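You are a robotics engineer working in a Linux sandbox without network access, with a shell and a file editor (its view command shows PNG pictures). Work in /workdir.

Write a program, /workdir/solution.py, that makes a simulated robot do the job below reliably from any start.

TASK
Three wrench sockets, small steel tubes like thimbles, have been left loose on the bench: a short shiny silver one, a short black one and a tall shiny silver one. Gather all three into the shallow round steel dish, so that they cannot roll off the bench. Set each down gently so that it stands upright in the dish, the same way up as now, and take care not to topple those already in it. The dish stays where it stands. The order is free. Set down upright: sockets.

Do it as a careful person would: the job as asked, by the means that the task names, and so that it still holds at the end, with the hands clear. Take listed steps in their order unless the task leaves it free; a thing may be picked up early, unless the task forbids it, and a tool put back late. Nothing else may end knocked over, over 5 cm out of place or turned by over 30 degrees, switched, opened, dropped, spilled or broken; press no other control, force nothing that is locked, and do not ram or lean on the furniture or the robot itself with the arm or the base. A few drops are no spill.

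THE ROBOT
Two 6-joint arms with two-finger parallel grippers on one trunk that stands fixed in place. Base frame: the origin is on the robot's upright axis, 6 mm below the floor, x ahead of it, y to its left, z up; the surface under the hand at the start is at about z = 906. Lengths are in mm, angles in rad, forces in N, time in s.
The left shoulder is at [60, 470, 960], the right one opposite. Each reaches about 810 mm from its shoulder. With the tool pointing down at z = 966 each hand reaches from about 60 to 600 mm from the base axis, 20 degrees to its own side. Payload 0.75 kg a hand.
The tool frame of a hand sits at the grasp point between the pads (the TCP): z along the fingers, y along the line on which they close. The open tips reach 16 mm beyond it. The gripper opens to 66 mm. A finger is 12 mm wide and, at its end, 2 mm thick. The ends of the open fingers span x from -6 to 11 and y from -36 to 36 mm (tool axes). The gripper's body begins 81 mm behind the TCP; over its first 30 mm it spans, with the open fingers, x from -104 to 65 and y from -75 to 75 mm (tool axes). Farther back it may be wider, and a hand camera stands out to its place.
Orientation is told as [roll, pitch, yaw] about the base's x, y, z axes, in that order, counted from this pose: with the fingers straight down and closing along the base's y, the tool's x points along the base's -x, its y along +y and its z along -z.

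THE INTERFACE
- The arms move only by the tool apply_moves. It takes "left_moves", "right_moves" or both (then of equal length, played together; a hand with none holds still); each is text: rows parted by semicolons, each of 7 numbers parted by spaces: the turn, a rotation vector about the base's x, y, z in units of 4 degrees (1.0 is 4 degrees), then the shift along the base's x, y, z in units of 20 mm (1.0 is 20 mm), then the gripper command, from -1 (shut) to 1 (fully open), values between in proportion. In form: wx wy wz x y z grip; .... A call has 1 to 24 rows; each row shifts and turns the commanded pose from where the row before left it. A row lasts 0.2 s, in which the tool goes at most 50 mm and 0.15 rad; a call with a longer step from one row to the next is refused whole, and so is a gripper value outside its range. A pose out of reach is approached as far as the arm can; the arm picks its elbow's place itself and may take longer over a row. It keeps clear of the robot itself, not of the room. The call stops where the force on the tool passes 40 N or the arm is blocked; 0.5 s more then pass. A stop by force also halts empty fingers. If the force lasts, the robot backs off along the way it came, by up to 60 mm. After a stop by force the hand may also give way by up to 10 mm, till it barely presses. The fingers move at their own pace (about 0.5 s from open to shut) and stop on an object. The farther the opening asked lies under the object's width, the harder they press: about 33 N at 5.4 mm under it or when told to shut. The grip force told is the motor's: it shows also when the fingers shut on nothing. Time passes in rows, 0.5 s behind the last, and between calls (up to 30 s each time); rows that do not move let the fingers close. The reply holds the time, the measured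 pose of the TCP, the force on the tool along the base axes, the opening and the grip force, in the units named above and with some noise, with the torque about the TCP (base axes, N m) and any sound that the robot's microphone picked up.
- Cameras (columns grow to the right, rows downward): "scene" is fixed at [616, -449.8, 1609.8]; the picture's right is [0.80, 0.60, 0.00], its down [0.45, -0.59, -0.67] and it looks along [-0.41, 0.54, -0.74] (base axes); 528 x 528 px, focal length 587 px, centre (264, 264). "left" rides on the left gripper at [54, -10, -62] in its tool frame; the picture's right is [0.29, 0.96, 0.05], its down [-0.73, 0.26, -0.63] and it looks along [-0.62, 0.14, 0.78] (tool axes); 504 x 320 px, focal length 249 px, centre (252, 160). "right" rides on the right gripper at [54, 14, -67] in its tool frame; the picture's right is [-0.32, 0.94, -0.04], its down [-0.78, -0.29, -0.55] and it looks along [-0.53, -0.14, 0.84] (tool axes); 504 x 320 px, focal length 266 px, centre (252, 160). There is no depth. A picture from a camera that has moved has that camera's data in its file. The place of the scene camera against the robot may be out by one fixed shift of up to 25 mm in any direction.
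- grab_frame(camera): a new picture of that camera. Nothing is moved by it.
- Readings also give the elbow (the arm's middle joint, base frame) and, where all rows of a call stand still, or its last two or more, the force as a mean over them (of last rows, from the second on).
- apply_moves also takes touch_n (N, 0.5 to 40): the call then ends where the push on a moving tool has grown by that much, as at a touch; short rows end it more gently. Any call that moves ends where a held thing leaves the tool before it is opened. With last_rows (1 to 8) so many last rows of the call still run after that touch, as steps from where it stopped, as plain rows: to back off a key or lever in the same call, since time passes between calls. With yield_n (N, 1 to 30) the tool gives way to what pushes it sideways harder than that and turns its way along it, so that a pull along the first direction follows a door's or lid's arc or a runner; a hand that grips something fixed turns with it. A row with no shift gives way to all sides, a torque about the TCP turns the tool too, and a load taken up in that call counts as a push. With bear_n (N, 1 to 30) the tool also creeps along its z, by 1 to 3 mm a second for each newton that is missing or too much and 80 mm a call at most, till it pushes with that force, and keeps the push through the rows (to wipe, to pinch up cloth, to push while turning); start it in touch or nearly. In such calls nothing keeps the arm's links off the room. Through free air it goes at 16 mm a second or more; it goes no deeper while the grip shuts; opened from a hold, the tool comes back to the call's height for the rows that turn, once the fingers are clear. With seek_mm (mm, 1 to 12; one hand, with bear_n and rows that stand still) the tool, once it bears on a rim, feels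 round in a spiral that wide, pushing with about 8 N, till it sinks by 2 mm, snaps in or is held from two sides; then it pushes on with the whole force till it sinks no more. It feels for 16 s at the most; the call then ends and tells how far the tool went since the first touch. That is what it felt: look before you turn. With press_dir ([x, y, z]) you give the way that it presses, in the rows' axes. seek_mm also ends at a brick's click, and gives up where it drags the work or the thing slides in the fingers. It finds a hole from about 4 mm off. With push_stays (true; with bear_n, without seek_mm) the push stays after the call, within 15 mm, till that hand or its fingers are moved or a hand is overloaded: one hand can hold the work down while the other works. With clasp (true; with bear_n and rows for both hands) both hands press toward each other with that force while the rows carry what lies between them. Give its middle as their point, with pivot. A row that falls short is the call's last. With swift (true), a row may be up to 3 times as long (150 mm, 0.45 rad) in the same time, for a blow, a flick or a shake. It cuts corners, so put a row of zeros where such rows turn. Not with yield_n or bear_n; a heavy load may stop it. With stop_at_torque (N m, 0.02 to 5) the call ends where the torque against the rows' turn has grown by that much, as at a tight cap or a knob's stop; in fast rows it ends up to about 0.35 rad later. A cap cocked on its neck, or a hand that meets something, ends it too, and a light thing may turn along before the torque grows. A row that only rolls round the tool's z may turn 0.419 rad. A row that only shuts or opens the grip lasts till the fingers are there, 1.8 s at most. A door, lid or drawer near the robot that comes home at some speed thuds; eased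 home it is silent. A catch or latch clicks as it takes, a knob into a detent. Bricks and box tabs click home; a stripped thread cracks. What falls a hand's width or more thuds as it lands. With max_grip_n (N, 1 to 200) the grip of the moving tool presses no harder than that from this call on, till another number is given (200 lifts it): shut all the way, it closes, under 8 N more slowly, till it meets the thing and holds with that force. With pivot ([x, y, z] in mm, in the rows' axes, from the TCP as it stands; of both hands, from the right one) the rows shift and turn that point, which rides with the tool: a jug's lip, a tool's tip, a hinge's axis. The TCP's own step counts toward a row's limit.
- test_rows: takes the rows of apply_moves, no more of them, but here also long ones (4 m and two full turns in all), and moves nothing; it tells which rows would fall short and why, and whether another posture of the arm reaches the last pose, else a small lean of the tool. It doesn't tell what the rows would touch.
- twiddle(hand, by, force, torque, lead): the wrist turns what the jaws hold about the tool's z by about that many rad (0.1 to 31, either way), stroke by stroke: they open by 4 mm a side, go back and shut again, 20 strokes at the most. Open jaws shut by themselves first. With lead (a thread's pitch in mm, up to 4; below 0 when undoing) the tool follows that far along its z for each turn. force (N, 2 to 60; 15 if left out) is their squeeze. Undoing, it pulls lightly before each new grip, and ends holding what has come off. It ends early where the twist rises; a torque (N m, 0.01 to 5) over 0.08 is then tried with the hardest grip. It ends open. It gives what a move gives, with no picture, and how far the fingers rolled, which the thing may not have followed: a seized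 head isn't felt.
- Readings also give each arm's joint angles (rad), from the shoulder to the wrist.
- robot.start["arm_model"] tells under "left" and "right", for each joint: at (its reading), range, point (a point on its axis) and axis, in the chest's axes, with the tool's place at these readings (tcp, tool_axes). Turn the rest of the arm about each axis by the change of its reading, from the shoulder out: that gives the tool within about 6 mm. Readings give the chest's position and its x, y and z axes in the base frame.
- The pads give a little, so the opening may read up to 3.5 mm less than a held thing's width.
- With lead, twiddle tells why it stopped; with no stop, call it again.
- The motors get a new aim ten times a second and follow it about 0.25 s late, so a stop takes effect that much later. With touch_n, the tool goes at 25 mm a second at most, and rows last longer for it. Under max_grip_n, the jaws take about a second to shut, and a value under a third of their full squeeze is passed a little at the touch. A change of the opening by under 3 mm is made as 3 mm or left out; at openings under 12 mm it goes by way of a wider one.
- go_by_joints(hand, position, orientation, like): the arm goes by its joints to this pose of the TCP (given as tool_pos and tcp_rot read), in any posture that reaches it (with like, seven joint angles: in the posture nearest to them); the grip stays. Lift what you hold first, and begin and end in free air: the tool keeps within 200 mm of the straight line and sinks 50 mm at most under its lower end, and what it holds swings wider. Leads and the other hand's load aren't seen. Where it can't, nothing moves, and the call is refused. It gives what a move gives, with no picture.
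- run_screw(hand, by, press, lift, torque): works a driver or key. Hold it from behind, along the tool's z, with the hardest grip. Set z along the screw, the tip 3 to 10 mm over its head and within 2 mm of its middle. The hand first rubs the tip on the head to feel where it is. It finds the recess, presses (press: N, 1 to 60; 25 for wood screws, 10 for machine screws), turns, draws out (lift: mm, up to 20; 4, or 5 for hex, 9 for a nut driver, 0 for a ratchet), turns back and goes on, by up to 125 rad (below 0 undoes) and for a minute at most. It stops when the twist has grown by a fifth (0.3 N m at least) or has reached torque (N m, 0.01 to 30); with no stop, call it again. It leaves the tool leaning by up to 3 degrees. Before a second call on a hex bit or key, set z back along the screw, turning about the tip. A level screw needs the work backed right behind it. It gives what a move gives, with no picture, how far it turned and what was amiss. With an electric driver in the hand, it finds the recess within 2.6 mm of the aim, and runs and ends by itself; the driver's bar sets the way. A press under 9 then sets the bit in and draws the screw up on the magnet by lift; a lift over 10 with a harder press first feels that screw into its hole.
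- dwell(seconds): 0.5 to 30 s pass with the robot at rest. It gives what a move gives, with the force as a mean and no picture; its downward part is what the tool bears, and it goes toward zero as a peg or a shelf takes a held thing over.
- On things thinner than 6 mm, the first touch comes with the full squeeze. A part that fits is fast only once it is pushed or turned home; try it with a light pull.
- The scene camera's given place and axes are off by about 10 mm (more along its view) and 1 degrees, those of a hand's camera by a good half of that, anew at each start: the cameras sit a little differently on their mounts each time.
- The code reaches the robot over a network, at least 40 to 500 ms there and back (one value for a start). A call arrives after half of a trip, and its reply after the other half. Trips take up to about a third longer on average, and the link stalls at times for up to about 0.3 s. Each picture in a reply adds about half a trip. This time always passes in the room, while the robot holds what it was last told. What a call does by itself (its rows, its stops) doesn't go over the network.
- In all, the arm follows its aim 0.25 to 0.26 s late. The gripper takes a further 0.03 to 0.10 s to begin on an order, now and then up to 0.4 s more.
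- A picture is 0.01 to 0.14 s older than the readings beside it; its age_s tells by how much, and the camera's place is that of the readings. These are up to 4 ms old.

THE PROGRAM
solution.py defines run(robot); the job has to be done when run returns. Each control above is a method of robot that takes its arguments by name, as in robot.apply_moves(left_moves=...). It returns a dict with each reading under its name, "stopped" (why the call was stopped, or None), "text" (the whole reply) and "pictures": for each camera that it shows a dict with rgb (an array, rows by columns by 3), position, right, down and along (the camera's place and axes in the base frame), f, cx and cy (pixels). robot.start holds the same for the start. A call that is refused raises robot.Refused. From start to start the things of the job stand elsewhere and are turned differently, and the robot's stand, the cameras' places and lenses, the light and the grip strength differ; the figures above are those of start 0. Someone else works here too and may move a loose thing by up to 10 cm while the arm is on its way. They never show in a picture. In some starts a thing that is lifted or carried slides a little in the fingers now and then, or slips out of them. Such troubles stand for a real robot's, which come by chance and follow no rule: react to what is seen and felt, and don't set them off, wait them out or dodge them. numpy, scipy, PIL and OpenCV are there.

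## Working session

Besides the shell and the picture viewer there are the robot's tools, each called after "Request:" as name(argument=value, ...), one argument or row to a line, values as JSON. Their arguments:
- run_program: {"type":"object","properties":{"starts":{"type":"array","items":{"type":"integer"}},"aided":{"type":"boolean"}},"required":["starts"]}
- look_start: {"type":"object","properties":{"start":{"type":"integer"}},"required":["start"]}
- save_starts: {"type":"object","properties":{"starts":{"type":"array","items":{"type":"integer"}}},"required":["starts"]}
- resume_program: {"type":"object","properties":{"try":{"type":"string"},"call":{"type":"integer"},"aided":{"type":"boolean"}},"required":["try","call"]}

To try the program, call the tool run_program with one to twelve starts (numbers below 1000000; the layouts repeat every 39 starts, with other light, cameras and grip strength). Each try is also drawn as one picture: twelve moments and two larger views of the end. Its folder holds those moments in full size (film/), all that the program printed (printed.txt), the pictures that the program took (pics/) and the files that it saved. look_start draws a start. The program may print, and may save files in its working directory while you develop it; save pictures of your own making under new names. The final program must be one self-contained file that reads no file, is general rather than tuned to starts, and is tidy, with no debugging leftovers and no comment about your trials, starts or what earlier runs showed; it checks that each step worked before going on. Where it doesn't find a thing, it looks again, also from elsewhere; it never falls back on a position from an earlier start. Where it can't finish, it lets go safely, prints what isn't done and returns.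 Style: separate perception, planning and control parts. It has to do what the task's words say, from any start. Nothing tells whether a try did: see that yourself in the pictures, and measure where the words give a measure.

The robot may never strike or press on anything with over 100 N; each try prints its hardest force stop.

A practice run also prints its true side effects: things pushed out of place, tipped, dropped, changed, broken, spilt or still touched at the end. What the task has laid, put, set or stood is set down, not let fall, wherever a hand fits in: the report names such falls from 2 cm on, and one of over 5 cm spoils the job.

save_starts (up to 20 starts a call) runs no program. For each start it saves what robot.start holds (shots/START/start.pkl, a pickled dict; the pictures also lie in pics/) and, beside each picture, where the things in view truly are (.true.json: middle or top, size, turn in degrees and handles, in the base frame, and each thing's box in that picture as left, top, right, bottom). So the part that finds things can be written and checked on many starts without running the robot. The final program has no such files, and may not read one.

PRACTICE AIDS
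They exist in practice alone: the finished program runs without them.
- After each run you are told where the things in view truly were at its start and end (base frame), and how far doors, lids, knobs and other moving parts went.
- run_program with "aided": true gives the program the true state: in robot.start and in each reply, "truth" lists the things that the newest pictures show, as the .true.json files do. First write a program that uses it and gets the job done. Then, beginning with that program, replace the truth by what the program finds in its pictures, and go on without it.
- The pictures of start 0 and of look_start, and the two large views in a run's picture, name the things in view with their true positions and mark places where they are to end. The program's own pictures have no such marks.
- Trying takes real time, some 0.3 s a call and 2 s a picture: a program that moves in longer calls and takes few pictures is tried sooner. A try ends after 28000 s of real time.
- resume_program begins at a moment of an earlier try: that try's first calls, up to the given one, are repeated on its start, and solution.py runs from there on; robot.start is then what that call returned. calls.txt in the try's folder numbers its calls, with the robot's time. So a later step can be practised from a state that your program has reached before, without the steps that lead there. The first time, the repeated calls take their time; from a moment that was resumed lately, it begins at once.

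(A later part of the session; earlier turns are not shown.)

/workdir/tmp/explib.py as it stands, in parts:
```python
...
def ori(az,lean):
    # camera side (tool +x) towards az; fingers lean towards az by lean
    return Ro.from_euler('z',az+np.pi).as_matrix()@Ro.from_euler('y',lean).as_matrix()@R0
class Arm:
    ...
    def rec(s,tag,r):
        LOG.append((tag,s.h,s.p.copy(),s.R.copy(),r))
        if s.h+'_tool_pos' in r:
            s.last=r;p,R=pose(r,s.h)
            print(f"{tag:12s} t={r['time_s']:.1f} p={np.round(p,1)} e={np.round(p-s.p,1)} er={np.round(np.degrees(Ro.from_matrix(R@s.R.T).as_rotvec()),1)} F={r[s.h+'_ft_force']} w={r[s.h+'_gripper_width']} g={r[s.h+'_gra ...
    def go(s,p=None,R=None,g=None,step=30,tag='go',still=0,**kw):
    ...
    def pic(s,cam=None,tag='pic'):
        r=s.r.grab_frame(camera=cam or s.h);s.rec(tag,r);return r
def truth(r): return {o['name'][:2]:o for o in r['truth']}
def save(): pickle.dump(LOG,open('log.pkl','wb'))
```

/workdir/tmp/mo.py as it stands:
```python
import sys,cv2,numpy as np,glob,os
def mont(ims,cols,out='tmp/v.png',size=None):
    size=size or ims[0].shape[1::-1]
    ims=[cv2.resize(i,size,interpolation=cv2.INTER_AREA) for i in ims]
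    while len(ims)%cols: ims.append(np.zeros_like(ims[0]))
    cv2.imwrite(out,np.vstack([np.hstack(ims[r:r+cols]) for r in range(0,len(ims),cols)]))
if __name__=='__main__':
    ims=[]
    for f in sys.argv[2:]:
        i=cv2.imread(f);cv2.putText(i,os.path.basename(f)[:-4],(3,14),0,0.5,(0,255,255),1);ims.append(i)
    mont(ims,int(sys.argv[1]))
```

```bash
cd /workdir && cat > tmp/kin.py <<'E'
import numpy as np
from scipy.spatial.transform import Rotation as Ro
R0=np.diag([-1.,1,-1])
def pose(r,h): return np.array(r[h+'_tool_pos']), Ro.from_euler('xyz',r[h+'_tcp_rot']).as_matrix()@R0
class Kin:
    def __init__(s,start,h):
        m=start['arm_model'][h];s.idx=[0,1,3,4,5,6];c=np.array([0,0,960.])
        s.at=np.array(m['at'])[s.idx];s.P=np.array(m['point'])[s.idx]+c;s.A=np.array(m['axis'])[s.idx];s.t=np.array(m['tcp'])+c;s.R=np.array(m['tool_axes']).T
    def fk(s,q):
        R=np.eye(3);t=np.zeros(3);ax=[];pt=[]
        for a,p,d in zip(s.A,s.P,q-s.at):
            ax.append(R@a);pt.append(R@p+t)
            r=Ro.from_rotvec(a*d).as_matrix();t=t+R@(p-r@p);R=R@r
        p=R@s.t+t;ax=np.array(ax)
        return p,R@s.R,np.vstack([np.cross(ax,p-np.array(pt)).T,ax.T])
    def ik(s,p,R,q):
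        q=np.array(q,float)
        for i in range(8):
            a,b,J=s.fk(q);q+=np.linalg.solve(J,np.r_[p-a,Ro.from_matrix(R@b.T).as_rotvec()])
        return q
E
cat > tmp/sysid.py <<'E'
import pickle,sys;from kin import *
np.set_printoptions(linewidth=200,suppress=True,precision=1)
for st in [1,2,9,15]:
  L=pickle.load(open(f'runs/003_start{st}/log.pkl','rb'))
  for h in ['left','right']:
    K=Kin(L[0][4],h);rows=[];prev=None
    for tag,hh,p,R,r in L:
        if hh!=h or 'time_s' not in r: continue
        q=np.array(r[h+'_joint angles'])[K.idx];pm,Rm=pose(r,h)
        qm=K.ik(pm,Rm,q);qc=K.ik(p,R,q)
        if prev is not None:
            rows.append((qc-qm,qm-prev))
            if st==1 and h=='left': print(f'{tag:6s}',(qc-qm)*1e3,(qm-prev)*1e3,pm-p,np.round(qm[1:3]*100),np.array(r[h+'_ft_force']))
        prev=qm
    E=np.array([r[0] for r in rows])*1e3;D=np.array([r[1] for r in rows])*1e3
    print(st,h,' | '.join(f"{E[D[:,j]>3,j].mean():5.1f}±{E[D[:,j]>3,j].std():3.1f} {E[D[:,j]<-3,j].mean():5.1f}±{E[D[:,j]<-3,j].std():3.1f}" for j in range(6)))
E
PYTHONPATH=tmp python3 tmp/sysid.py
```

```text
park   [-10.3  12.3 -14.6  10.2   2.3   4. ] [-675.   -48.5   41.6   -9.6   -7.9  707.1] [-3.8 -0.9  0. ] [ -2. 140.] [-14.3   2.4 -11.5]
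park   [-10.  -34.   31.   25.8 -30.9  -8.8] [-136.8  -98.8  179.4  253.2 -392.1  909.2] [ 3.8  0.6 -4.9] [-12. 157.] [14.5 -2.2  8.8]
big    [ -4.2  -4.2   7.8  25.6 -33.  -25.3] [ 420.5  444.4 -271.3 -107.8 -334.2  364.3] [-3.   3.2 -2.9] [ 32. 130.] [-16.4   9.2  -6.6]
dn     [ -5.3  -3.5  26.8  30.5 -35.9 -30.7] [  1.1   3.7  24.6   0.2 -44.3  -4. ] [-0.1  1.7  4.5] [ 33. 133.] [ 3.  -2.2  7.3]
dn     [ -5.4  -2.3  27.   31.  -37.5 -30.6] [  0.1   5.6  39.8   5.3 -44.7  -9.9] [-0.2  1.5  5.1] [ 33. 137.] [ 3.4 -2.6  7. ]
still  [ -5.6  -2.7  25.4  30.9 -35.4 -30.5] [ 0.2  0.5  1.6  0.1 -2.1 -0.1] [-0.2  1.4  4.4] [ 33. 137.] [ 3.9 -2.   6.8]
small  [ -2.7   0.2  17.3  28.5 -30.8 -25.8] [0. 0. 0. 0. 0. 0.] [-0.5  3.   3.3] [ 33. 137.] [ 2.8 -0.8  6.9]
up     [ -1.9  -9.6   1.3  22.7 -21.7 -19.4] [ -0.8  -1.  -68.2  -4.9  84.7  12.5] [-1.5  3.5 -7.3] [ 33. 130.] [-13.9   7.4  -7.5]
big    [ -2.8  -8.8  10.8  28.2 -27.1 -29.1] [ 236.5   -1.1   -5.2  123.1   56.7 -270.1] [-0.1  3.5 -4.1] [ 33. 130.] [-12.5  10.8  -8.1]
dn     [ -5.6  -5.1  27.8  30.9 -35.6 -32.6] [  2.8   0.7  26.5   5.3 -37.4 -12.4] [0.1 1.4 3.6] [ 33. 132.] [ 3.9 -3.1  6.7]
dn     [ -5.7   0.3  27.5  30.8 -36.7 -31.6] [  0.2   1.3  40.5   9.1 -43.7 -17.6] [-0.4  1.3  6.3] [ 33. 136.] [ 2.9 -2.4  7.8]
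still  [ -5.7   0.   25.6  30.4 -34.6 -30.9] [-0.   0.3  1.9  0.4 -2.1 -0.7] [-0.4  1.3  5.6] [ 33. 136.] [ 3.5 -3.4  7.7]
small  [ -5.   -6.4  25.4  28.6 -33.7 -27.8] [ 7.9  0.5  8.7 -1.9 -6.   5.8] [0.1 1.1 2.3] [ 33. 137.] [ 6.1 -3.1  6.8]
up     [ -3.9 -16.7   7.4  22.6 -24.5 -19.8] [ -1.1  -1.1 -65.4 -11.   81.7  24.2] [-0.8  2.2 -9.1] [ 33. 131.] [-9.9  7.6 -8.5]
big    [ -7.   -9.3  13.2  23.  -22.4 -16.4] [-432.7  254.6 -426.9   17.4  174.7  -42.5] [-1.8  0.1 -3.5] [59. 88.] [-25.9   6.9  -9.5]
dn     [ -6.1 -21.3  39.   25.8 -32.3 -20.5] [ -0.9   6.7  33.6   3.3 -41.6 -13.2] [ 1.3 -0.1 -1.8] [59. 91.] [ 9.6 -3.2  7.6]
dn     [ -6.6 -22.1  29.1  27.5 -27.8 -20.9] [  0.5  -0.7  62.3   5.  -53.  -16.6] [ 0.6  0.  -5.7] [59. 98.] [12.3 -4.2  6.7]
still  [ -6.3 -23.3  25.8  27.3 -25.8 -21.1] [-0.3  1.2  3.3  0.3 -2.   0.2] [ 0.5  0.2 -7.5] [59. 98.] [12.7 -2.8  6.7]
small  [ -2.7 -29.3  21.1  27.2 -21.  -19.7] [  0.6  -1.3  20.4  -0.6 -14.1   0.2] [  1.6   2.3 -12.5] [ 59. 100.] [19.1 -5.   5.8]
up     [ -2.8 -22.7  12.8  22.9 -16.9 -15.5] [   0.2   -1.3 -101.    -8.7   94.9   29.9] [  0.9   2.  -11.2] [59. 90.] [-20.3   6.9  -8.9]
big    [  2.7 -32.9  24.5  20.2 -35.1 -13.4] [ 263.2 -502.7  749.9 -122.9 -297.7  277.4] [ 3.3  2.4 -9.6] [  9. 165.] [15.5 -8.9  4.4]
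dn     [ -3.7 -21.3  24.1  30.5 -42.8 -31.2] [  6.4  -2.6  40.   -3.3 -40.1   6.6] [ 0.3  2.2 -5.3] [  9. 169.] [13.7 -6.7  4. ]
dn     [ -4.9  -9.8  22.7  33.4 -41.  -36.4] [  1.2  -0.3  38.5   5.2 -49.2  -6.8] [-0.4  2.2 -0.4] [  8. 173.] [ 9.  -4.2  5. ]
still  [ -4.6 -10.   19.3  32.7 -37.4 -35.3] [-0.3  0.3  3.4  0.7 -3.6 -1.2] [-0.5  2.4 -1.5] [  8. 173.] [ 9.3 -5.6  5. ]
small  [ -5.4   3.2  -1.4  30.8 -30.2 -32. ] [-0.3  0.3 -0.4  1.3  0.4 -2.8] [-4.6  4.3 -2.6] [  9. 173.] [-11.    7.6  -5.1]
up     [ -6.  -14.9   5.3  25.2 -29.3 -22.9] [  0.6  -1.4 -83.8  -9.2  94.   13.8] [-2.4  2.2 -8.3] [  8. 165.] [-7.2  3.4 -8.3]
big    [-11.3   8.  -10.   34.8  -7.4 -32.1] [ -82.4  275.7 -402.2  189.5  218.  -457.4] [-4.3  1.8 -2.2] [ 36. 125.] [-17.3   7.7  -6.7]
dn     [ -7.7   3.   19.7  33.6 -25.6 -30.6] [ -3.5   8.1  15.5   9.5 -26.8 -21.2] [-1.3  1.4  5.1] [ 37. 126.] [ 3.8 -3.2  6.5]
dn     [ -8.8   2.8  19.5  36.3 -23.1 -33.1] [  1.1   6.   41.6   6.4 -46.1 -17.5] [-0.9  0.9  4.9] [ 37. 130.] [ 3.2 -2.8  7.7]
still  [ -8.6   3.2  16.8  34.6 -19.4 -32.3] [-0.2 -0.5  2.7  1.8 -3.7 -0.8] [-0.8  0.8  4.5] [ 37. 131.] [ 3.4 -1.9  7.3]
small  [ -3.2  -4.9  16.4  33.7 -19.8 -28.1] [-0.1  1.1  9.1 -0.8 -3.2  0.6] [1. 3. 0.] [ 37. 131.] [ 7.1 -3.3  6.3]
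up     [ -3.8 -12.9  -4.5  27.1  -8.  -20.6] [  0.7  -0.9 -65.6 -11.   76.9  32.1] [ -0.5   2.9 -10.9] [ 37. 125.] [-10.7   6.3  -7.8]
big    [ -5.5  -7.3  13.3  26.3 -38.8 -23.4] [  67.1   -0.6  -23.4 -188.5  -82.7  443.9] [-3.1  2.8 -3.1] [ 37. 123.] [-15.7   9.1  -5.2]
dn     [ -5.4  -6.6  36.3  31.9 -44.1 -30.7] [ -0.1   2.6  22.1  -0.1 -42.1  -3.3] [0.3 1.6 5.6] [ 38. 125.] [ 3.2 -1.9  7.3]
dn     [ -6.3  -3.9  25.2  33.8 -37.3 -32.6] [  0.8   3.   52.5   4.2 -53.1  -9. ] [-0.6  1.8  3.3] [ 38. 130.] [ 3.8 -2.1  7.3]
still  [ -6.   -3.9  24.5  32.5 -37.  -29.8] [-0.3 -0.   0.7  1.3 -0.3 -2.8] [-0.7  1.8  3.1] [ 38. 130.] [ 1.9 -1.2  5.9]
small  [ -8.2  -4.   15.   31.2 -29.7 -29.5] [-0.7  3.5  0.6  2.2 -1.3 -2.4] [-2.  1.  0.] [ 38. 130.] [-7.5  3.5  0. ]
up     [ -6.4 -12.4   7.4  25.1 -25.8 -20.3] [ -1.8   0.  -79.7  -5.4  90.1  12.2] [-2.   1.5 -7.1] [ 38. 122.] [-15.4   8.9  -7.8]
big    [ -0.4 -30.7  14.9  31.6 -13.1 -31.9] [ 231.   -96.7  168.2  185.1   38.2 -432.9] [  5.1   1.6 -12.9] [ 29. 139.] [ 14.3 -14.2   2.9]
dn     [ -6.  -24.6  17.2  36.5 -21.1 -37.6] [  5.6  -0.2  39.7   4.7 -36.3 -14.4] [ 1.9  1.2 -9.8] [ 28. 143.] [ 13.1 -11.9   4.6]
dn     [ -5.6 -17.2  16.6  36.2 -19.7 -37.9] [ -0.4   0.7  39.3  11.  -44.8 -20.6] [ 1.6  1.4 -6.1] [ 29. 147.] [10.6 -9.6  4.4]
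still  [ -5.6 -17.5  15.4  35.8 -18.2 -37.2] [-0.   0.3  1.2  0.3 -1.4 -0.6] [ 1.6  1.4 -6.6] [ 29. 147.] [10.4 -9.2  4.8]
small  [ -6.8   0.6  -5.9  31.3 -11.2 -28.2] [  0.3  -1.  -19.3  -0.6  15.    0.6] [-2.2  3.7 -4.5] [ 28. 145.] [-11.8  10.1  -6.2]
up     [ -6.5 -11.4  -1.   28.4 -12.5 -28.2] [ -0.3   0.3 -88.3 -16.   89.6  40.2] [-0.8  2.3 -8.8] [ 29. 136.] [-7.9  9.1 -7.5]
big    [ -6.9  -4.1   9.3  29.3 -30.8 -24.6] [-288.3   19.1  -34.  -118.8  -66.6  281.9] [-3.1  2.2 -2.4] [ 30. 133.] [-15.9   9.   -7. ]
dn     [ -4.8  -7.2  34.9  33.  -39.  -32. ] [ -2.1   7.9  17.4   4.  -38.   -6.9] [1.1 1.5 5. ] [ 31. 135.] [ 3.6 -2.2  6.9]
dn     [ -5.4  -1.5  26.6  36.7 -37.1 -37.2] [  0.7   1.6  48.    4.7 -47.1  -9.8] [-0.2  2.2  4.8] [ 31. 139.] [ 3.3 -1.6  7.4]
still  [ -5.5  -1.4  25.3  36.6 -36.  -37. ] [ 0.1 -0.2  1.3  0.1 -1.1 -0.2] [-0.3  2.2  4.5] [ 31. 139.] [ 3.8 -2.7  7.2]
small  [ -7.7 -13.2  20.4  36.8 -23.9 -35.3] [-5.6 -1.   4.3  1.4  2.9 -6.4] [ 0.7  0.9 -2.7] [ 31. 140.] [ 7.8 -5.3  3.8]
up     [ -6.7 -25.    5.9  28.8 -24.1 -24.3] [ -1.    1.2 -70.3  -7.8  92.2  18.4] [ -1.2   1.5 -14.2] [ 31. 133.] [-7.8  3.2 -8.6]
big    [  1.2 -30.4  22.3  28.3 -21.4 -28.8] [ 233.3 -342.9  460.4  125.4  -56.2 -285. ] [ 5.1  1.2 -7.5] [ -3. 179.] [ 11.8 -10.5   3.9]
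dn     [ -1.  -18.2  21.   31.  -23.6 -33.9] [  2.3  -2.1  40.8  10.  -43.8 -17.5] [ 3.2  1.7 -3.2] [ -3. 183.] [ 9.9 -8.9  4.2]
dn     [ -1.7  -6.9  19.5  33.2 -25.2 -37.3] [  0.7   1.2  38.7  12.2 -44.2 -20.8] [2.  2.3 0.7] [ -3. 187.] [ 6.9 -5.3  5.3]
still  [ -1.3  -6.3  17.1  31.1 -21.9 -36. ] [-0.4 -0.6  2.4  2.1 -3.2 -1.3] [2.  2.3 0.4] [ -3. 187.] [ 7.5 -4.8  5.1]
small  [ -0.  -16.7  18.5  27.7 -18.9 -29.2] [ 5.8  0.   3.9 -1.1 -1.   3.7] [ 3.3  1.4 -3. ] [ -3. 188.] [ 9.4 -7.   2.8]
up     [ -6.  -26.9  -1.1  25.5  -8.3 -29.8] [  6.  -11.8 -57.8 -24.6  81.4  46.9] [  0.4   1.3 -13.6] [ -4. 182.] [  0.1  -0.3 -10. ]
park   [-21.  -11.1  20.3  28.2 -18.8 -28.7] [-662.6 -103.  -231.7 -109.9  355.3  133.4] [ 0.2 -2.8  0.6] [-15. 159.] [-12.8   0.9 -10.8]
1 left  -2.7±2.9 -10.2±4.4 |  -3.8±7.0 -21.9±15.7 |  22.8±9.1   5.4±7.8 |  31.5±3.8  24.9±4.7 | -18.1±7.3 -29.9±9.5 | -21.5±8.3 -31.3±5.4
1 right  -4.4±3.4 -10.2±2.6 |   2.8±11.1 -23.4±11.9 |  23.1±12.9   4.2±15.9 |  37.4±5.7  29.6±7.7 | -20.9±10.9 -30.7±9.2 | -25.5±10.9 -36.6±8.4
2 left   0.1±1.7  -7.6±2.4 |   1.7±3.8 -27.4±11.5 |  13.0±7.5  -0.4±6.8 |  26.3±3.6  17.7±3.5 | -14.4±7.4 -26.3±8.4 | -15.2±5.8 -25.6±5.2
2 right   0.4±2.6  -8.0±2.4 |  -8.4±6.8 -36.9±4.6 |  22.7±8.9   5.3±10.1 |  17.9±5.3   7.4±5.9 | -22.4±7.8 -32.4±7.5 |  -6.6±6.9 -18.5±6.7
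9 left   1.9±4.7  -2.5±1.3 | -13.0±3.7 -36.7±12.8 |  42.9±5.9  24.4±7.0 |   6.7±5.7  -2.4±7.0 | -45.0±4.3 -56.0±4.6 |  -3.3±8.2 -11.2±6.7
9 right  -4.4±3.1 -11.9±3.4 |   1.0±12.2 -21.8±12.2 |  17.5±8.6   5.0±9.7 |  37.8±6.7  29.1±8.1 | -19.5±7.6 -27.9±7.5 | -26.5±12.4 -39.4±9.8
15 left  -5.9±1.8  -9.2±1.3 |   7.7±4.9 -14.2±13.6 |  15.2±6.9  -1.4±6.5 |  36.3±3.9  28.0±5.2 | -18.4±7.6 -29.1±7.2 | -22.8±9.7 -33.7±5.5
15 right  -3.1±2.6  -9.9±3.5 |  -1.7±10.4 -24.1±10.0 |  22.7±8.1   3.3±7.9 |  36.5±6.8  26.0±7.2 | -22.6±7.4 -32.3±8.5 | -21.3±10.5 -36.2±11.3
```

```bash
cd /workdir && cat > tmp/fing.py <<'E'
import pickle,cv2;from kin import *
from mo import mont
def proj(pic,P):
    d=P-pic['position'];z=d@pic['along'];return np.stack([pic['cx']+pic['f']*(d@pic['right'])/z,pic['cy']+pic['f']*(d@pic['down'])/z],-1)
ims=[]
for st,h in [(0,'right'),(0,'left'),(5,'right'),(9,'left')]:
    d=pickle.load(open(f'shots/{st}/start.pkl','rb'));pic=d['pictures'][h];p,R=pose(d,h)
    im=cv2.resize((255*(pic['rgb'][:,:,::-1]/255)**0.5).astype('uint8'),None,fx=2,fy=2,interpolation=cv2.INTER_CUBIC)
    for s in (-1,1):
        for z in (16,0,-20):
            a=proj(pic,p+np.array([[-6,33*s,z],[6,33*s,z]])@R.T)*2
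            cv2.line(im,tuple(a[0].astype(int)),tuple(a[1].astype(int)),(0,0,255),1)
    ims.append(im)
mont(ims,2)
E
PYTHONPATH=tmp python3 tmp/fing.py
```

```text
Traceback (most recent call last):
  File "/workdir/tmp/fing.py", line 1, in <module>
    import pickle,cv2;from kin import *
    ^^^^^^^^^^^^^^^^^
ModuleNotFoundError: No module named 'cv2'
```

View /workdir/tmp/v.png

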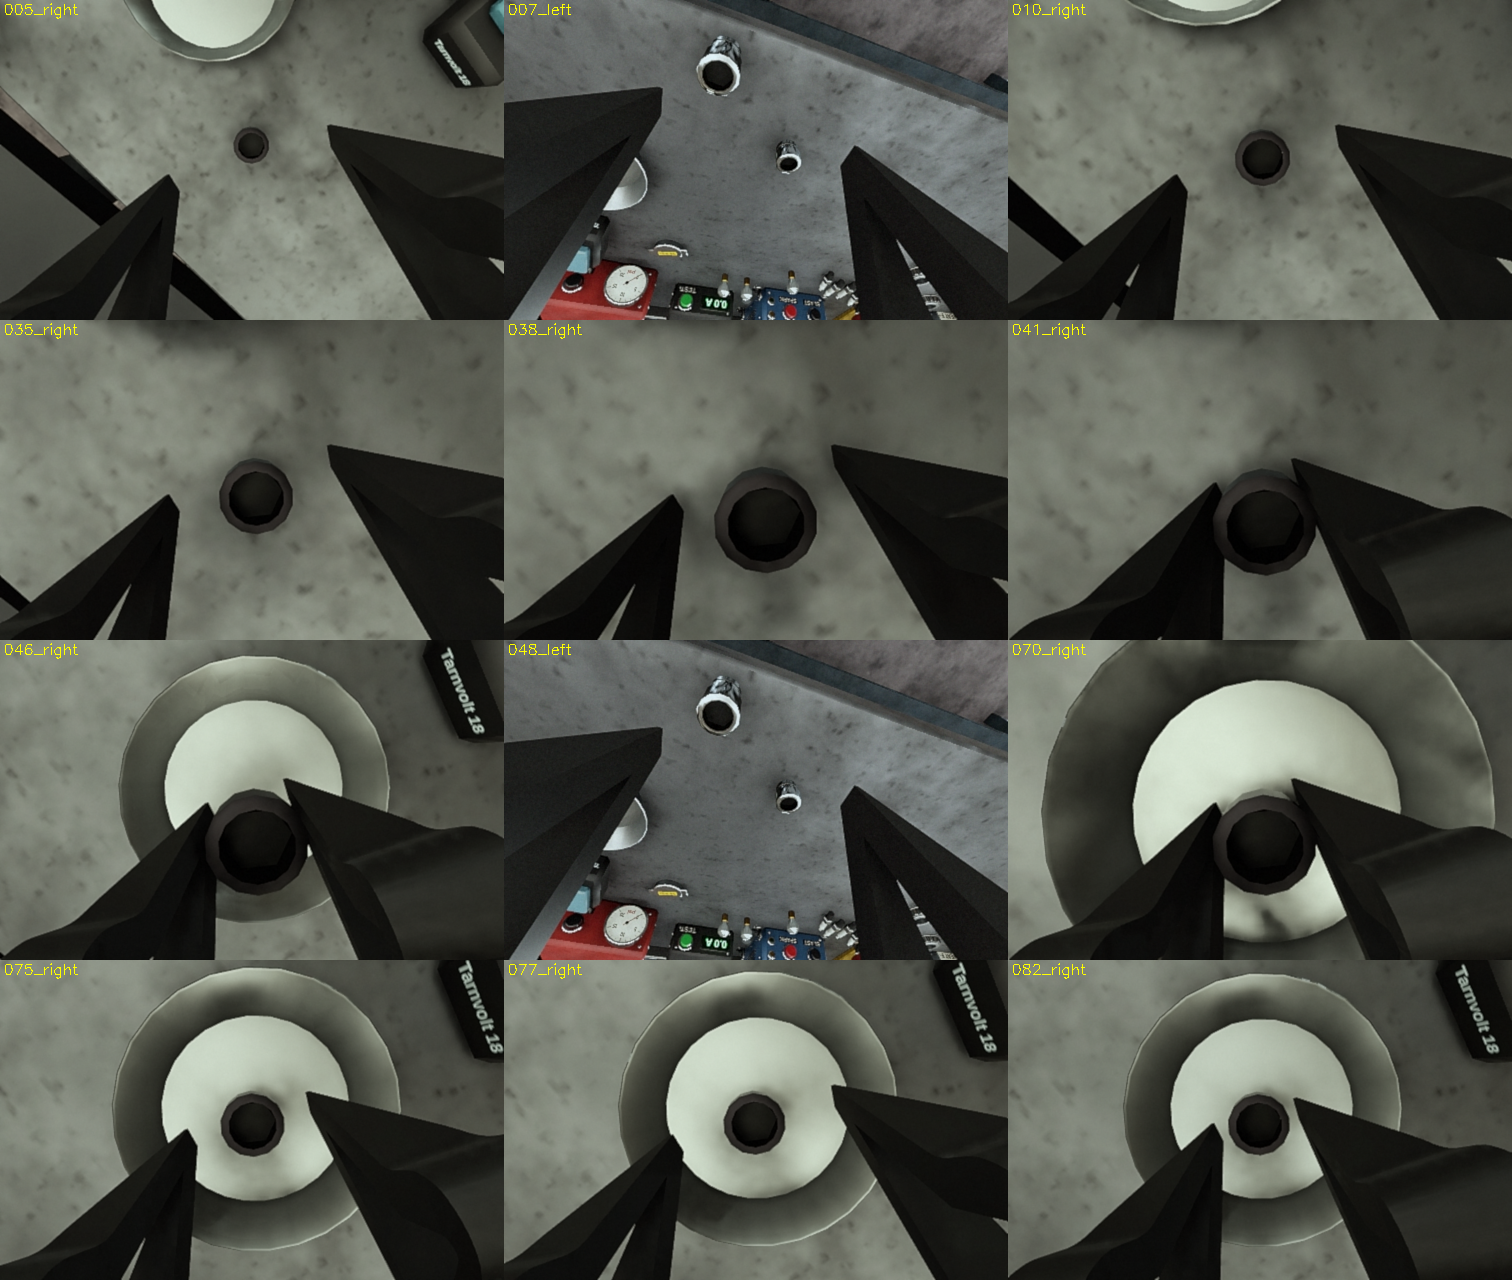

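Request:
save_starts(
  starts=[39,40,41,42,43,44,45,46,47,48,49,50,51,52,53,54,55,56,57,58],
)

```text
shots/39: start.pkl, pics/000_scene.true.json, pics/000_right.true.json, pics/000_left.true.json
shots/40: start.pkl, pics/000_scene.true.json, pics/000_right.true.json, pics/000_left.true.json
shots/41: start.pkl, pics/000_scene.true.json, pics/000_right.true.json, pics/000_left.true.json
shots/42: start.pkl, pics/000_scene.true.json, pics/000_right.true.json, pics/000_left.true.json
shots/43: start.pkl, pics/000_scene.true.json, pics/000_right.true.json, pics/000_left.true.json
shots/44: start.pkl, pics/000_scene.true.json, pics/000_right.true.json, pics/000_left.true.json
shots/45: start.pkl, pics/000_scene.true.json, pics/000_right.true.json, pics/000_left.true.json
shots/46: start.pkl, pics/000_scene.true.json, pics/000_right.true.json, pics/000_left.true.json
shots/47: start.pkl, pics/000_scene.true.json, pics/000_right.true.json, pics/000_left.true.json
shots/48: start.pkl, pics/000_scene.true.json, pics/000_right.true.json, pics/000_left.true.json
shots/49: start.pkl, pics/000_scene.true.json, pics/000_right.true.json, pics/000_left.true.json
shots/50: start.pkl, pics/000_scene.true.json, pics/000_right.true.json, pics/000_left.true.json
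shots/51: start.pkl, pics/000_scene.true.json, pics/000_right.true.json, pics/000_left.true.json
shots/52: start.pkl, pics/000_scene.true.json, pics/000_right.true.json, pics/000_left.true.json
shots/53: start.pkl, pics/000_scene.true.json, pics/000_right.true.json, pics/000_left.true.json
shots/54: start.pkl, pics/000_scene.true.json, pics/000_right.true.json, pics/000_left.true.json
shots/55: start.pkl, pics/000_scene.true.json, pics/000_right.true.json, pics/000_left.true.json
shots/56: start.pkl, pics/000_scene.true.json, pics/000_right.true.json, pics/000_left.true.json
shots/57: start.pkl, pics/000_scene.true.json, pics/000_right.true.json, pics/000_left.true.json
shots/58: start.pkl, pics/000_scene.true.json, pics/000_right.true.json, pics/000_left.true.json
```

```bash
cd /workdir && sed -i 's/mont(ims,2)/mont([i[100:560,150:850] for i in ims],2)/' tmp/fing.py && python3 tmp/fing.py
```

```text
(no output)
```

View /workdir/tmp/v.png

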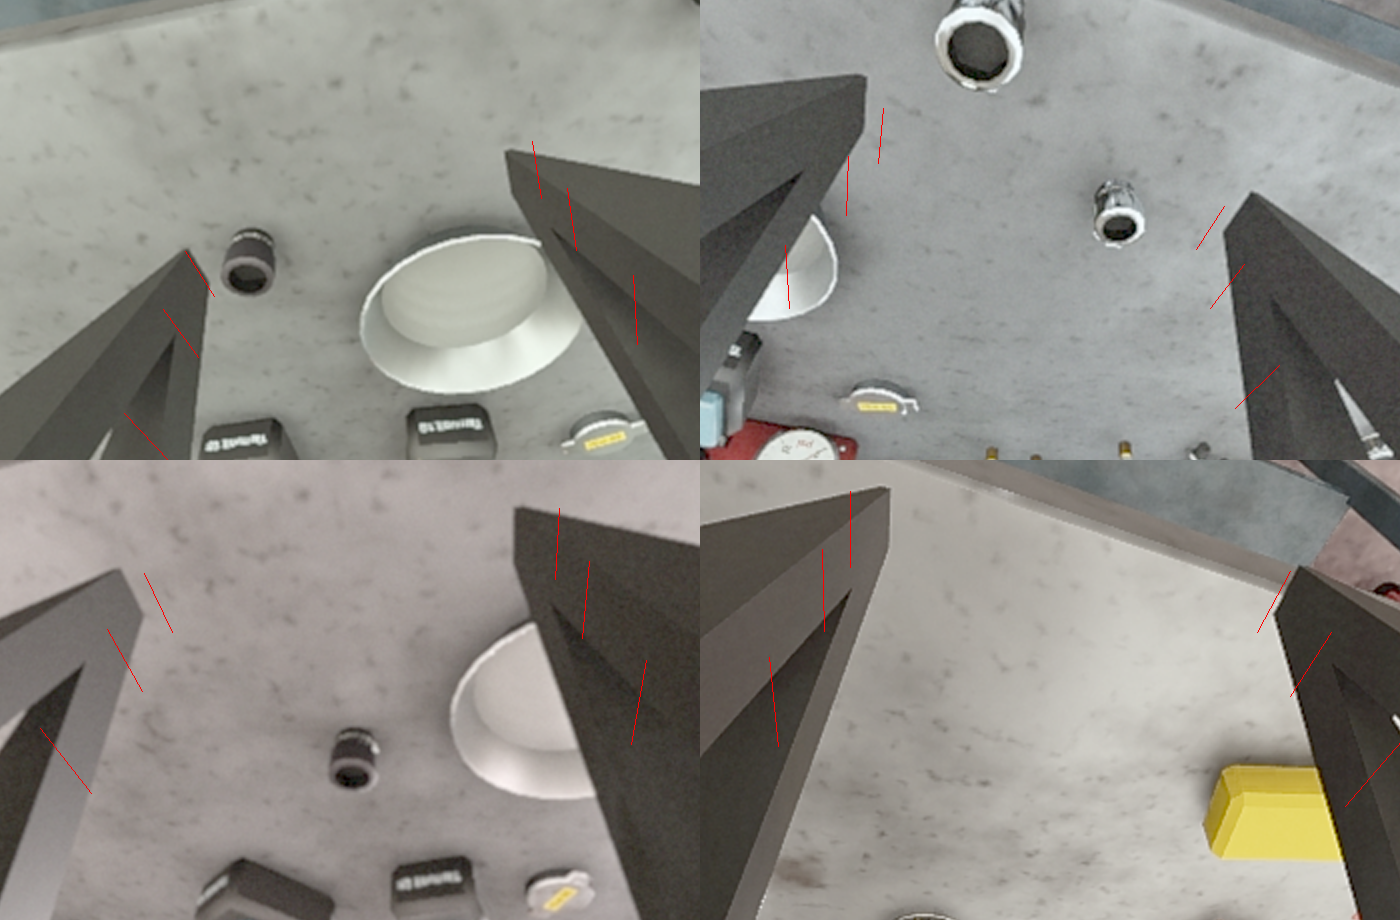

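```bash
cd /workdir && cat > tmp/fing2.py <<'E'
import pickle,cv2,glob,os;from kin import *
from mo import mont
from scipy.optimize import least_squares
from scipy.ndimage import map_coordinates
np.set_printoptions(linewidth=200,suppress=True,precision=2)
def samp(im,uv): return map_coordinates(im,[uv[...,1],uv[...,0]],order=1,mode='nearest')
def outline(g,w):
    xa,xb,t,kb,ka,ky,ki=g;P=[];T=[];S=[]
    for s in(-1,1):
        for a,b,n in [((xa+ka*36,w/2+t+ky*36,-20),(xa,w/2+t,16),14),((xa,w/2,16),(xb,w/2,16),8),((xb,w/2,16),(xb-kb*36,w/2+ki*36,-20),14)]:
            a=np.array(a)*[1,s,1];b=np.array(b)*[1,s,1]
            for u in np.linspace(.12,.88,n): P.append(a+u*(b-a));T.append(s*(b-a)/np.linalg.norm(b-a))
    return np.array(P),np.array(T)
def proj(D,c,P):
    M=D['M']@Ro.from_rotvec(c[3:]).as_matrix();d=(P-D['c']-c[:3])@M
    return D['f']*d[...,:2]/d[...,2:]+[251.5,159.5]
def pn(D,c,g):
    P,T=outline(g,D['w']);a=proj(D,c,P);t=proj(D,c,P+T*.1)-a;t/=np.linalg.norm(t,axis=-1,keepdims=True);return a,np.stack([-t[:,1],t[:,0]],-1)
data=[]
for f in sorted(glob.glob('shots/*/start.pkl')):
    d=pickle.load(open(f,'rb'))
    for h in('left','right'):
        pic=d['pictures'][h];p,R=pose(d,h)
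        data.append(dict(name=f.split('/')[1]+h,rgb=pic['rgb'],im=cv2.GaussianBlur(np.sqrt(pic['rgb'].mean(2)),(0,0),.8),f=pic['f'],c=R.T@(pic['position']-p),M=R.T@np.stack([pic['right'],pic['down'],pic['along']],1),w=d[h+'_gripper_width']))
g=np.array([6,-5,1.5,.15,.15,.25,0])
for D in data:
    P,T=outline(g,D['w']);a,n=pn(D,np.zeros(6),g)
    G=np.stack(np.meshgrid(np.arange(-12,12.1,1.5),np.arange(-12,12.1,1.5),np.arange(-18,18.1,3)),-1).reshape(-1,3)@D['M'].T
    A=proj(D,np.zeros(6),P[None]-G[:,None]);sc=np.clip(samp(D['im'],A+4*n)-samp(D['im'],A-4*n),-3,3).mean(1)
    D['x']=np.r_[G[sc.argmax()],0,0,0];D['sc']=sc.max()
sig=np.array([4,4,4,.006,.006,.006])
for it,rg in enumerate([12,10,8,6,4,4,3,3,3,3,3,3]):
    H=np.zeros((7,7));b=np.zeros(7)
    for D in data:
        a,n=pn(D,D['x'],g);o=np.arange(-rg,rg+.01,.25);Q=a[:,None]+o[:,None]*n[:,None]
        e=samp(D['im'],Q+n[:,None])-samp(D['im'],Q-n[:,None]);D['q']=Q[np.arange(len(a)),e.argmax(1)];D['n']=n
        fr=lambda x,g=g:((pn(D,x,g)[0]-D['q'])*n).sum(1)
        r=fr(D['x']);w=1/np.sqrt(1+(r/(rg/4))**2);D['r']=np.median(abs(r))
        Jx=np.stack([(fr(D['x']+e*1e-4)-r)/1e-4 for e in np.eye(6)],1)*w[:,None];Jg=np.stack([(fr(D['x'],g+e*1e-4)-r)/1e-4 for e in np.eye(7)],1)*w[:,None];r=r*w
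        A=np.linalg.inv(Jx.T@Jx+np.diag(1/sig**2));bx=Jx.T@r+D['x']/sig**2;B=Jx.T@Jg
        H+=Jg.T@Jg-B.T@A@B;b+=Jg.T@r-B.T@A@bx;D['s']=(A,bx,B)
    dg=-np.linalg.solve(H,b);g=g+dg
    for D in data: A,bx,B=D['s'];D['x']=D['x']-A@(bx+B@dg)
    print(it,np.round(g,3).tolist(),np.mean([D['r'] for D in data]))
print(np.sqrt(np.diag(np.linalg.inv(H))))
X=np.array([np.r_[D['x'][:3]@D['M'],np.degrees(D['x'][3:]),D['r'],D['sc']] for D in data]);print(X.mean(0),X.std(0),X.min(0),X.max(0),sep='\n')
ims=[]
for D in sorted(data,key=lambda D:-D['r'])[:6]:
    im=(255*(D['rgb'][:,:,::-1]/255)**0.5).astype('uint8').copy()
    for a in pn(D,D['x'],g)[0]: cv2.circle(im,tuple(np.round(a).astype(int)),1,(0,0,255),-1)
    ims.append(im)
mont(ims,3)
E
time python3 tmp/fing2.py
```

```text
0 [7.88, -1.28, 3.534, 0.315, 0.227, 0.289, 0.079] 2.3109375
1 [8.272, -1.246, 2.838, 0.353, 0.22, 0.362, 0.096] 0.8093749999999995
2 [8.37, -1.266, 2.324, 0.359, 0.207, 0.419, 0.099] 0.29843749999999686
3 [8.429, -1.27, 2.117, 0.357, 0.204, 0.432, 0.098] 0.2609374999999938
4 [8.433, -1.276, 2.106, 0.357, 0.203, 0.435, 0.097] 0.24687499999999254
5 [8.426, -1.276, 2.126, 0.357, 0.203, 0.434, 0.098] 0.23593749999999297
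6 [8.423, -1.274, 2.142, 0.357, 0.203, 0.435, 0.097] 0.24374999999999333
7 [8.422, -1.271, 2.149, 0.358, 0.203, 0.436, 0.098] 0.2218749999999945
8 [8.426, -1.274, 2.14, 0.357, 0.203, 0.436, 0.098] 0.2343749999999929
9 [8.416, -1.274, 2.169, 0.358, 0.203, 0.436, 0.098] 0.23281249999999382
10 [8.422, -1.271, 2.163, 0.357, 0.203, 0.435, 0.098] 0.22812499999999264
11 [8.421, -1.272, 2.171, 0.358, 0.203, 0.435, 0.098] 0.2312499999999932
[0.46 0.45 0.26 0.01 0.   0.01 0.  ]
[ 0.71  0.1  -0.03 -0.    0.04 -0.04  0.23  2.43]
[3.15 3.16 6.45 0.18 0.15 0.38 0.1  0.18]
[ -8.54  -9.29 -10.88  -0.53  -0.47  -0.79   0.     1.84]
[ 9.16  7.53 18.02  0.53  0.41  0.92  0.75  2.78]
real	0m9.955s
user	0m9.911s
sys	0m0.224s
```

View /workdir/tmp/v.png

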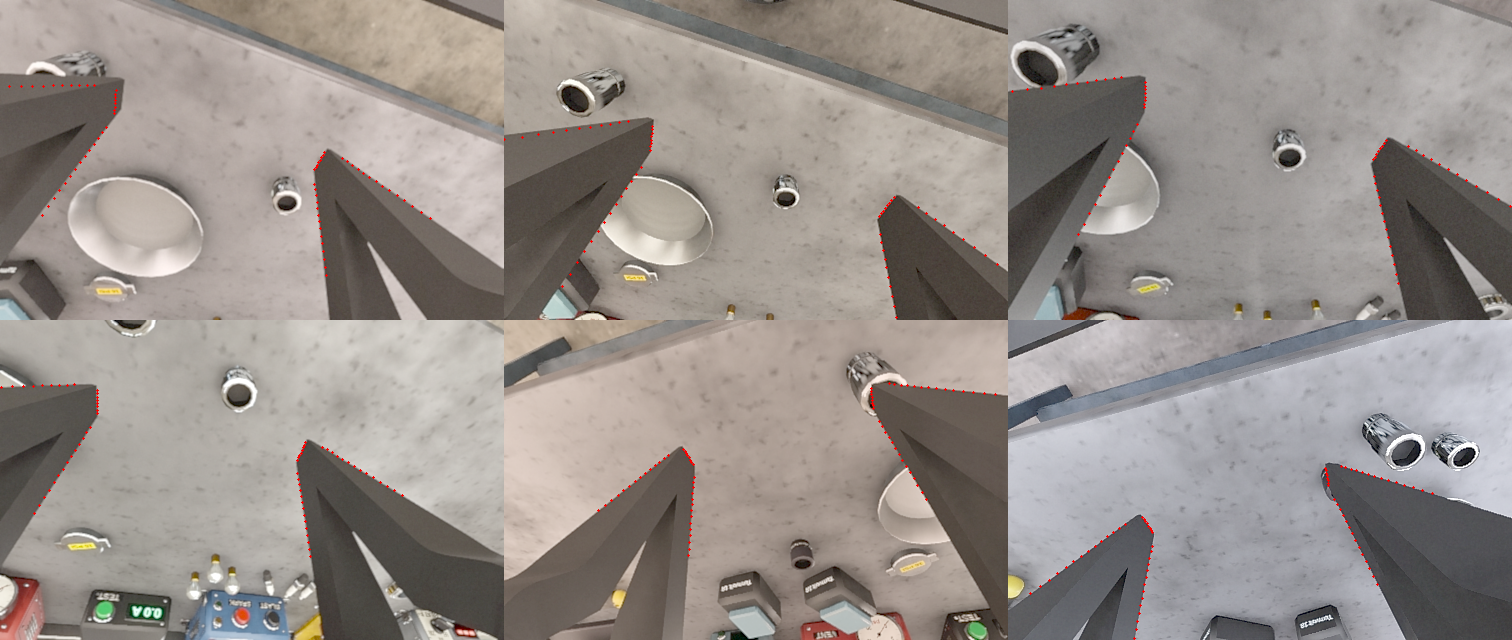

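```bash
cd /workdir && cat tmp/explib.py | sed 's/            print(f"{tag/            if VERB: print(f"{tag/' > solution.py; cat >> solution.py <<'E'
VERB=False
def run(robot):
  try:
    T=truth(robot.start);zt=T['22']['foot_top_z'][0]
    arms={h:Arm(robot,h) for h in ('left','right')}
    def at(h,r,a,z,dl,lean):
        sg=1 if h=='left' else -1
        a=-sg*np.radians(a);return [60+r*np.cos(a),470*sg+r*np.sin(a),z],ori(a-sg*np.radians(dl),np.radians(lean))
    def to(a,c,z,**kw):
        sg=1 if a.h=='left' else -1
        R=ori(np.arctan2(c[1]-470*sg,c[0]-60)-sg*np.radians(18),np.radians(30))
        p,Rm=pose(a.last,a.h)
        a.go(a.p+np.array([c[0],c[1],z])-p,R@Rm.T@a.R,**kw)
    def pic(a,tag,cam=None):
        r=a.pic(cam,tag=tag);T.update(truth(r))
    for h,a in arms.items():
        a.rec('start',robot.start)
        a.go(*at(h,350,10,zt+220,90,0),tag='park')
        a.go(*at(h,380,10,zt+220,30,25),tag='park')
    for k in ['21','24','pa','22']:
        h='right' if k=='22' else 'left';a=arms[h];c=T[k]['centre'];top=T[k]['foot_top_z'][1]
        if k=='22': arms['left'].go(*at('left',380,10,zt+220,30,25),tag='park')
        to(a,c,zt+140,tag='over');pic(a,'v'+k)
        if k=='pa':
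            to(a,c,zt+100,tag='over');pic(a,'v'+k);to(a,c,zt+140);continue
        for z in (70,35,15,-5):
            to(a,T[k]['centre'],top+z,tag='dn',step=15);pic(a,'v'+k)
        a.go(g=-1,tag='close');pic(a,'h'+k)
        print(k,a.last[h+'_gripper_width'],a.last[h+'_grasp_force'],np.array(T[k]['centre'])-a.last[h+'_tool_pos'],T[k]['tilt'],T[k]['foot_top_z'])
        a.go(g=1,tag='open')
        to(a,T[k]['centre'],zt+140,tag='up',step=15)
  finally: save()
E
```

```text
(no output)
```

Request:
run_program(
  starts=[2,4,5,7,13,14],
  aided=true,
)

```text
start 2: the program ran to its end; ended at 64 s after 52 calls; force stops 0; side effects: none; picture: runs/005_start2/film.png
truly, at the start (base frame, mm): 21 mm socket middle [428.0, 317.0, 914.0], turned 125.0 degrees; parts dish middle [442.0, 177.0, 913.0], turned -96.0 degrees; 22 mm impact socket middle [418.0, -81.0, 914.0], turned -153.0 degrees; 24 mm deep socket middle [316.0, 99.0, 929.0], turned 12.0 degrees; rubber mallet middle [578.0, -539.0, 924.0], turned -126.0 degrees
truly, at the end (base frame, mm): 21 mm socket middle [428.0, 317.0, 914.0], turned 125.0 degrees; parts dish middle [442.0, 177.0, 913.0], turned -96.0 degrees; 22 mm impact socket middle [417.0, -82.0, 914.0], turned -150.0 degrees; 24 mm deep socket middle [307.0, -1.0, 929.0], turned 24.0 degrees; tool battery middle [704.0, -124.0, 929.0], turned -59.0 degrees; tool battery middle [702.0, 16.0, 929.0], turned -41.0 degrees; tail lamp bulb middle [745.0, 376.0, 921.0], turned -65.0 degrees; radiator cap middle [682.0, 141.0, 904.0], turned -132.0 degrees; vent button middle [801.0, -18.0, 956.0], slid to -0.0 (shut 0.0, open 4.0); tail lamp bulb middle [768.0, 289.0, 921.0], turned -147.0 degrees
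truly, parts that move: spark button slides from 0 (shut) to 4 (open) mm: -0 at the start, -0 to -0 on the way, -0 at the end; blast button slides from 0 (shut) to 4 (open) mm: -0 at the start, -0 to -0 on the way, -0 at the end; dust cap slides from 0 (shut) to 10 (open) mm: 0 at the start, 0 to 0 on the way, 0 at the end; bulb test button slides from 0 (shut) to 4 (open) mm: -0 at the start, -0 to -0 on the way, -0 at the end; vent button slides from 0 (shut) to 4 (open) mm: -0 at the start, -0 to -0 on the way, -0 at the end
21 30.2 31.6 [ -0.8  -1.  -10.7] 0 [897.0, 931.0]
24 35.4 33.0 [  0.2   2.3 -31.9] 1 [897.0, 961.0]
22 31.6 33.4 [ -0.5  -0.9 -11.6] 0 [897.0, 931.0]

start 4: the program ran to its end; ended at 74 s after 52 calls; force stops 0; side effects: none; picture: runs/005_start4/film.png
truly, at the start (base frame, mm): 21 mm socket middle [402.0, 188.0, 919.0], turned 15.0 degrees; parts dish middle [525.0, 92.0, 917.0], turned 96.0 degrees; 22 mm impact socket middle [390.0, -117.0, 919.0], turned -179.0 degrees; 24 mm deep socket middle [308.0, 84.0, 934.0], turned -85.0 degrees; radiator cap middle [666.0, 13.0, 909.0], turned -76.0 degrees
truly, at the end (base frame, mm): 21 mm socket middle [400.0, 188.0, 919.0], turned 11.0 degrees; parts dish middle [525.0, 92.0, 917.0], turned 96.0 degrees; 22 mm impact socket middle [385.0, -115.0, 919.0], turned -179.0 degrees; 24 mm deep socket middle [305.0, 84.0, 934.0], turned -86.0 degrees; radiator cap middle [666.0, 13.0, 909.0], turned -76.0 degrees
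truly, parts that move: blast button slides from 0 (shut) to 4 (open) mm: -0 at the start, -0 to -0 on the way, -0 at the end; bulb test button slides from 0 (shut) to 4 (open) mm: -0 at the start, -0 to -0 on the way, -0 at the end
21 30.4 28.3 [ -3.1  -1.1 -11.1] 0 [902.0, 936.0]
24 33.3 28.2 [ -4.7   0.1 -25.6] 0 [902.0, 966.0]
22 30.9 27.1 [ -5.1   3.9 -11.1] 0 [902.0, 936.0]

start 5: the program ran to its end; ended at 63 s after 52 calls; force stops 0; side effects: impact socket tipped; picture: runs/005_start5/film.png
truly, at the start (base frame, mm): 21 mm socket middle [417.0, 280.0, 910.0], turned 4.0 degrees; parts dish middle [488.0, 61.0, 909.0], turned 12.0 degrees; 22 mm impact socket middle [527.0, -84.0, 910.0], turned 135.0 degrees; 24 mm deep socket middle [303.0, 103.0, 925.0], turned 108.0 degrees
truly, at the end (base frame, mm): 21 mm socket middle [419.0, 283.0, 910.0], turned 6.0 degrees; parts dish middle [488.0, 61.0, 909.0], turned 12.0 degrees; 22 mm impact socket middle [611.0, -151.0, 909.0], turned 64.0 degrees; 24 mm deep socket middle [306.0, 104.0, 925.0], turned 107.0 degrees; tool battery middle [722.0, -196.0, 925.0], turned -46.0 degrees; tool battery middle [729.0, -29.0, 925.0], turned -77.0 degrees; radiator cap middle [728.0, 71.0, 900.0], turned -27.0 degrees
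21 31.2 33.4 [  1.8   3.2 -11.9] 0 [893.0, 927.0]
24 36.6 33.5 [  3.7   0.2 -25.7] 0 [893.0, 957.0]
22 31.8 33.0 [  5.4   2.4 -12. ] 81 [884.0, 934.0]

start 7: the program ran to its end; ended at 52 s after 52 calls; force stops 0; side effects: none; picture: runs/005_start7/film.png
truly, at the start (base frame, mm): 21 mm socket middle [380.0, 226.0, 922.0], turned -30.0 degrees; parts dish middle [519.0, 160.0, 920.0], turned -154.0 degrees; 22 mm impact socket middle [512.0, -85.0, 922.0], turned 77.0 degrees; 24 mm deep socket middle [303.0, 77.0, 937.0], turned 9.0 degrees
truly, at the end (base frame, mm): 21 mm socket middle [381.0, 227.0, 922.0], turned -28.0 degrees; parts dish middle [519.0, 160.0, 920.0], turned -154.0 degrees; 22 mm impact socket middle [515.0, -87.0, 922.0], turned 76.0 degrees; 24 mm deep socket middle [303.0, 77.0, 937.0], turned 9.0 degrees; tool battery middle [706.0, -120.0, 937.0], turned -78.0 degrees; tool battery middle [701.0, 29.0, 937.0], turned -94.0 degrees; radiator cap middle [687.0, 211.0, 912.0], turned -97.0 degrees
truly, parts that move: spark button slides from 0 (shut) to 4 (open) mm: -0 at the start, -0 to -0 on the way, -0 at the end; blast button slides from 0 (shut) to 4 (open) mm: -0 at the start, -0 to -0 on the way, -0 at the end
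21 30.4 32.8 [-0.5 -0.4 -9.7] 3 [905.0, 941.0]
24 34.6 33.5 [ -1.    0.2 -26.2] 0 [905.0, 969.0]
22 33.0 32.6 [  3.6  -0.6 -11.3] 0 [905.0, 940.0]

start 13: the program ran to its end; ended at 69 s after 52 calls; force stops 0; side effects: none; picture: runs/005_start13/film.png
truly, at the start (base frame, mm): 21 mm socket middle [397.0, 286.0, 915.0], turned 173.0 degrees; parts dish middle [502.0, 65.0, 913.0], turned -176.0 degrees; 22 mm impact socket middle [448.0, -122.0, 915.0], turned -168.0 degrees; 24 mm deep socket middle [345.0, 194.0, 929.0], turned 43.0 degrees; tool battery middle [660.0, -201.0, 929.0], turned -100.0 degrees
truly, at the end (base frame, mm): 21 mm socket middle [390.0, 282.0, 915.0], turned 173.0 degrees; parts dish middle [502.0, 65.0, 913.0], turned -176.0 degrees; 22 mm impact socket middle [447.0, -123.0, 915.0], turned -167.0 degrees; 24 mm deep socket middle [343.0, 193.0, 929.0], turned 42.0 degrees; tool battery middle [694.0, -53.0, 929.0], turned -109.0 degrees
truly, parts that move: spark button slides from 0 (shut) to 4 (open) mm: -0 at the start, -0 to -0 on the way, -0 at the end; blast button slides from 0 (shut) to 4 (open) mm: -0 at the start, -0 to -0 on the way, -0 at the end; vent button slides from 0 (shut) to 4 (open) mm: -0 at the start, -0 to -0 on the way, -0 at the end; bulb test button slides from 0 (shut) to 4 (open) mm: -0 at the start, -0 to -0 on the way, -0 at the end
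21 29.1 22.8 [ -7.9  -2.3 -11.5] 0 [897.0, 932.0]
24 33.2 23.5 [ -6.   -2.3 -24.5] 4 [897.0, 964.0]
22 32.6 22.5 [ -0.7  -1.6 -11.2] 0 [897.0, 932.0]

start 14: the program ran to its end; ended at 55 s after 52 calls; force stops 0; side effects: none; picture: runs/005_start14/film.png
truly, at the start (base frame, mm): 21 mm socket middle [402.0, 169.0, 917.0], turned -24.0 degrees; parts dish middle [526.0, 152.0, 916.0], turned -75.0 degrees; 22 mm impact socket middle [452.0, -106.0, 917.0], turned 158.0 degrees; 24 mm deep socket middle [313.0, 52.0, 931.0], turned -86.0 degrees; tool battery middle [664.0, -48.0, 931.0], turned -70.0 degrees; radiator cap middle [658.0, 100.0, 906.0], turned -76.0 degrees
truly, at the end (base frame, mm): 21 mm socket middle [400.0, 168.0, 917.0], turned -25.0 degrees; parts dish middle [526.0, 152.0, 916.0], turned -75.0 degrees; 22 mm impact socket middle [451.0, -106.0, 917.0], turned 157.0 degrees; 24 mm deep socket middle [313.0, 52.0, 931.0], turned -86.0 degrees; tool battery middle [664.0, -48.0, 931.0], turned -70.0 degrees; tool battery middle [718.0, -169.0, 931.0], turned -76.0 degrees; radiator cap middle [658.0, 100.0, 906.0], turned -76.0 degrees
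truly, parts that move: spark button slides from 0 (shut) to 4 (open) mm: -0 at the start, -0 to -0 on the way, -0 at the end; bulb test button slides from 0 (shut) to 4 (open) mm: -0 at the start, -0 to -0 on the way, -0 at the end; vent button slides from 0 (shut) to 4 (open) mm: -0 at the start, -0 to -0 on the way, -0 at the end
21 29.9 30.6 [ -2.6  -0.7 -10.8] 0 [899.0, 934.0]
24 34.7 30.4 [ -0.2   0.6 -25.6] 0 [899.0, 964.0]
22 32.8 30.2 [ -0.3   1.4 -11. ] 0 [899.0, 934.0]
```

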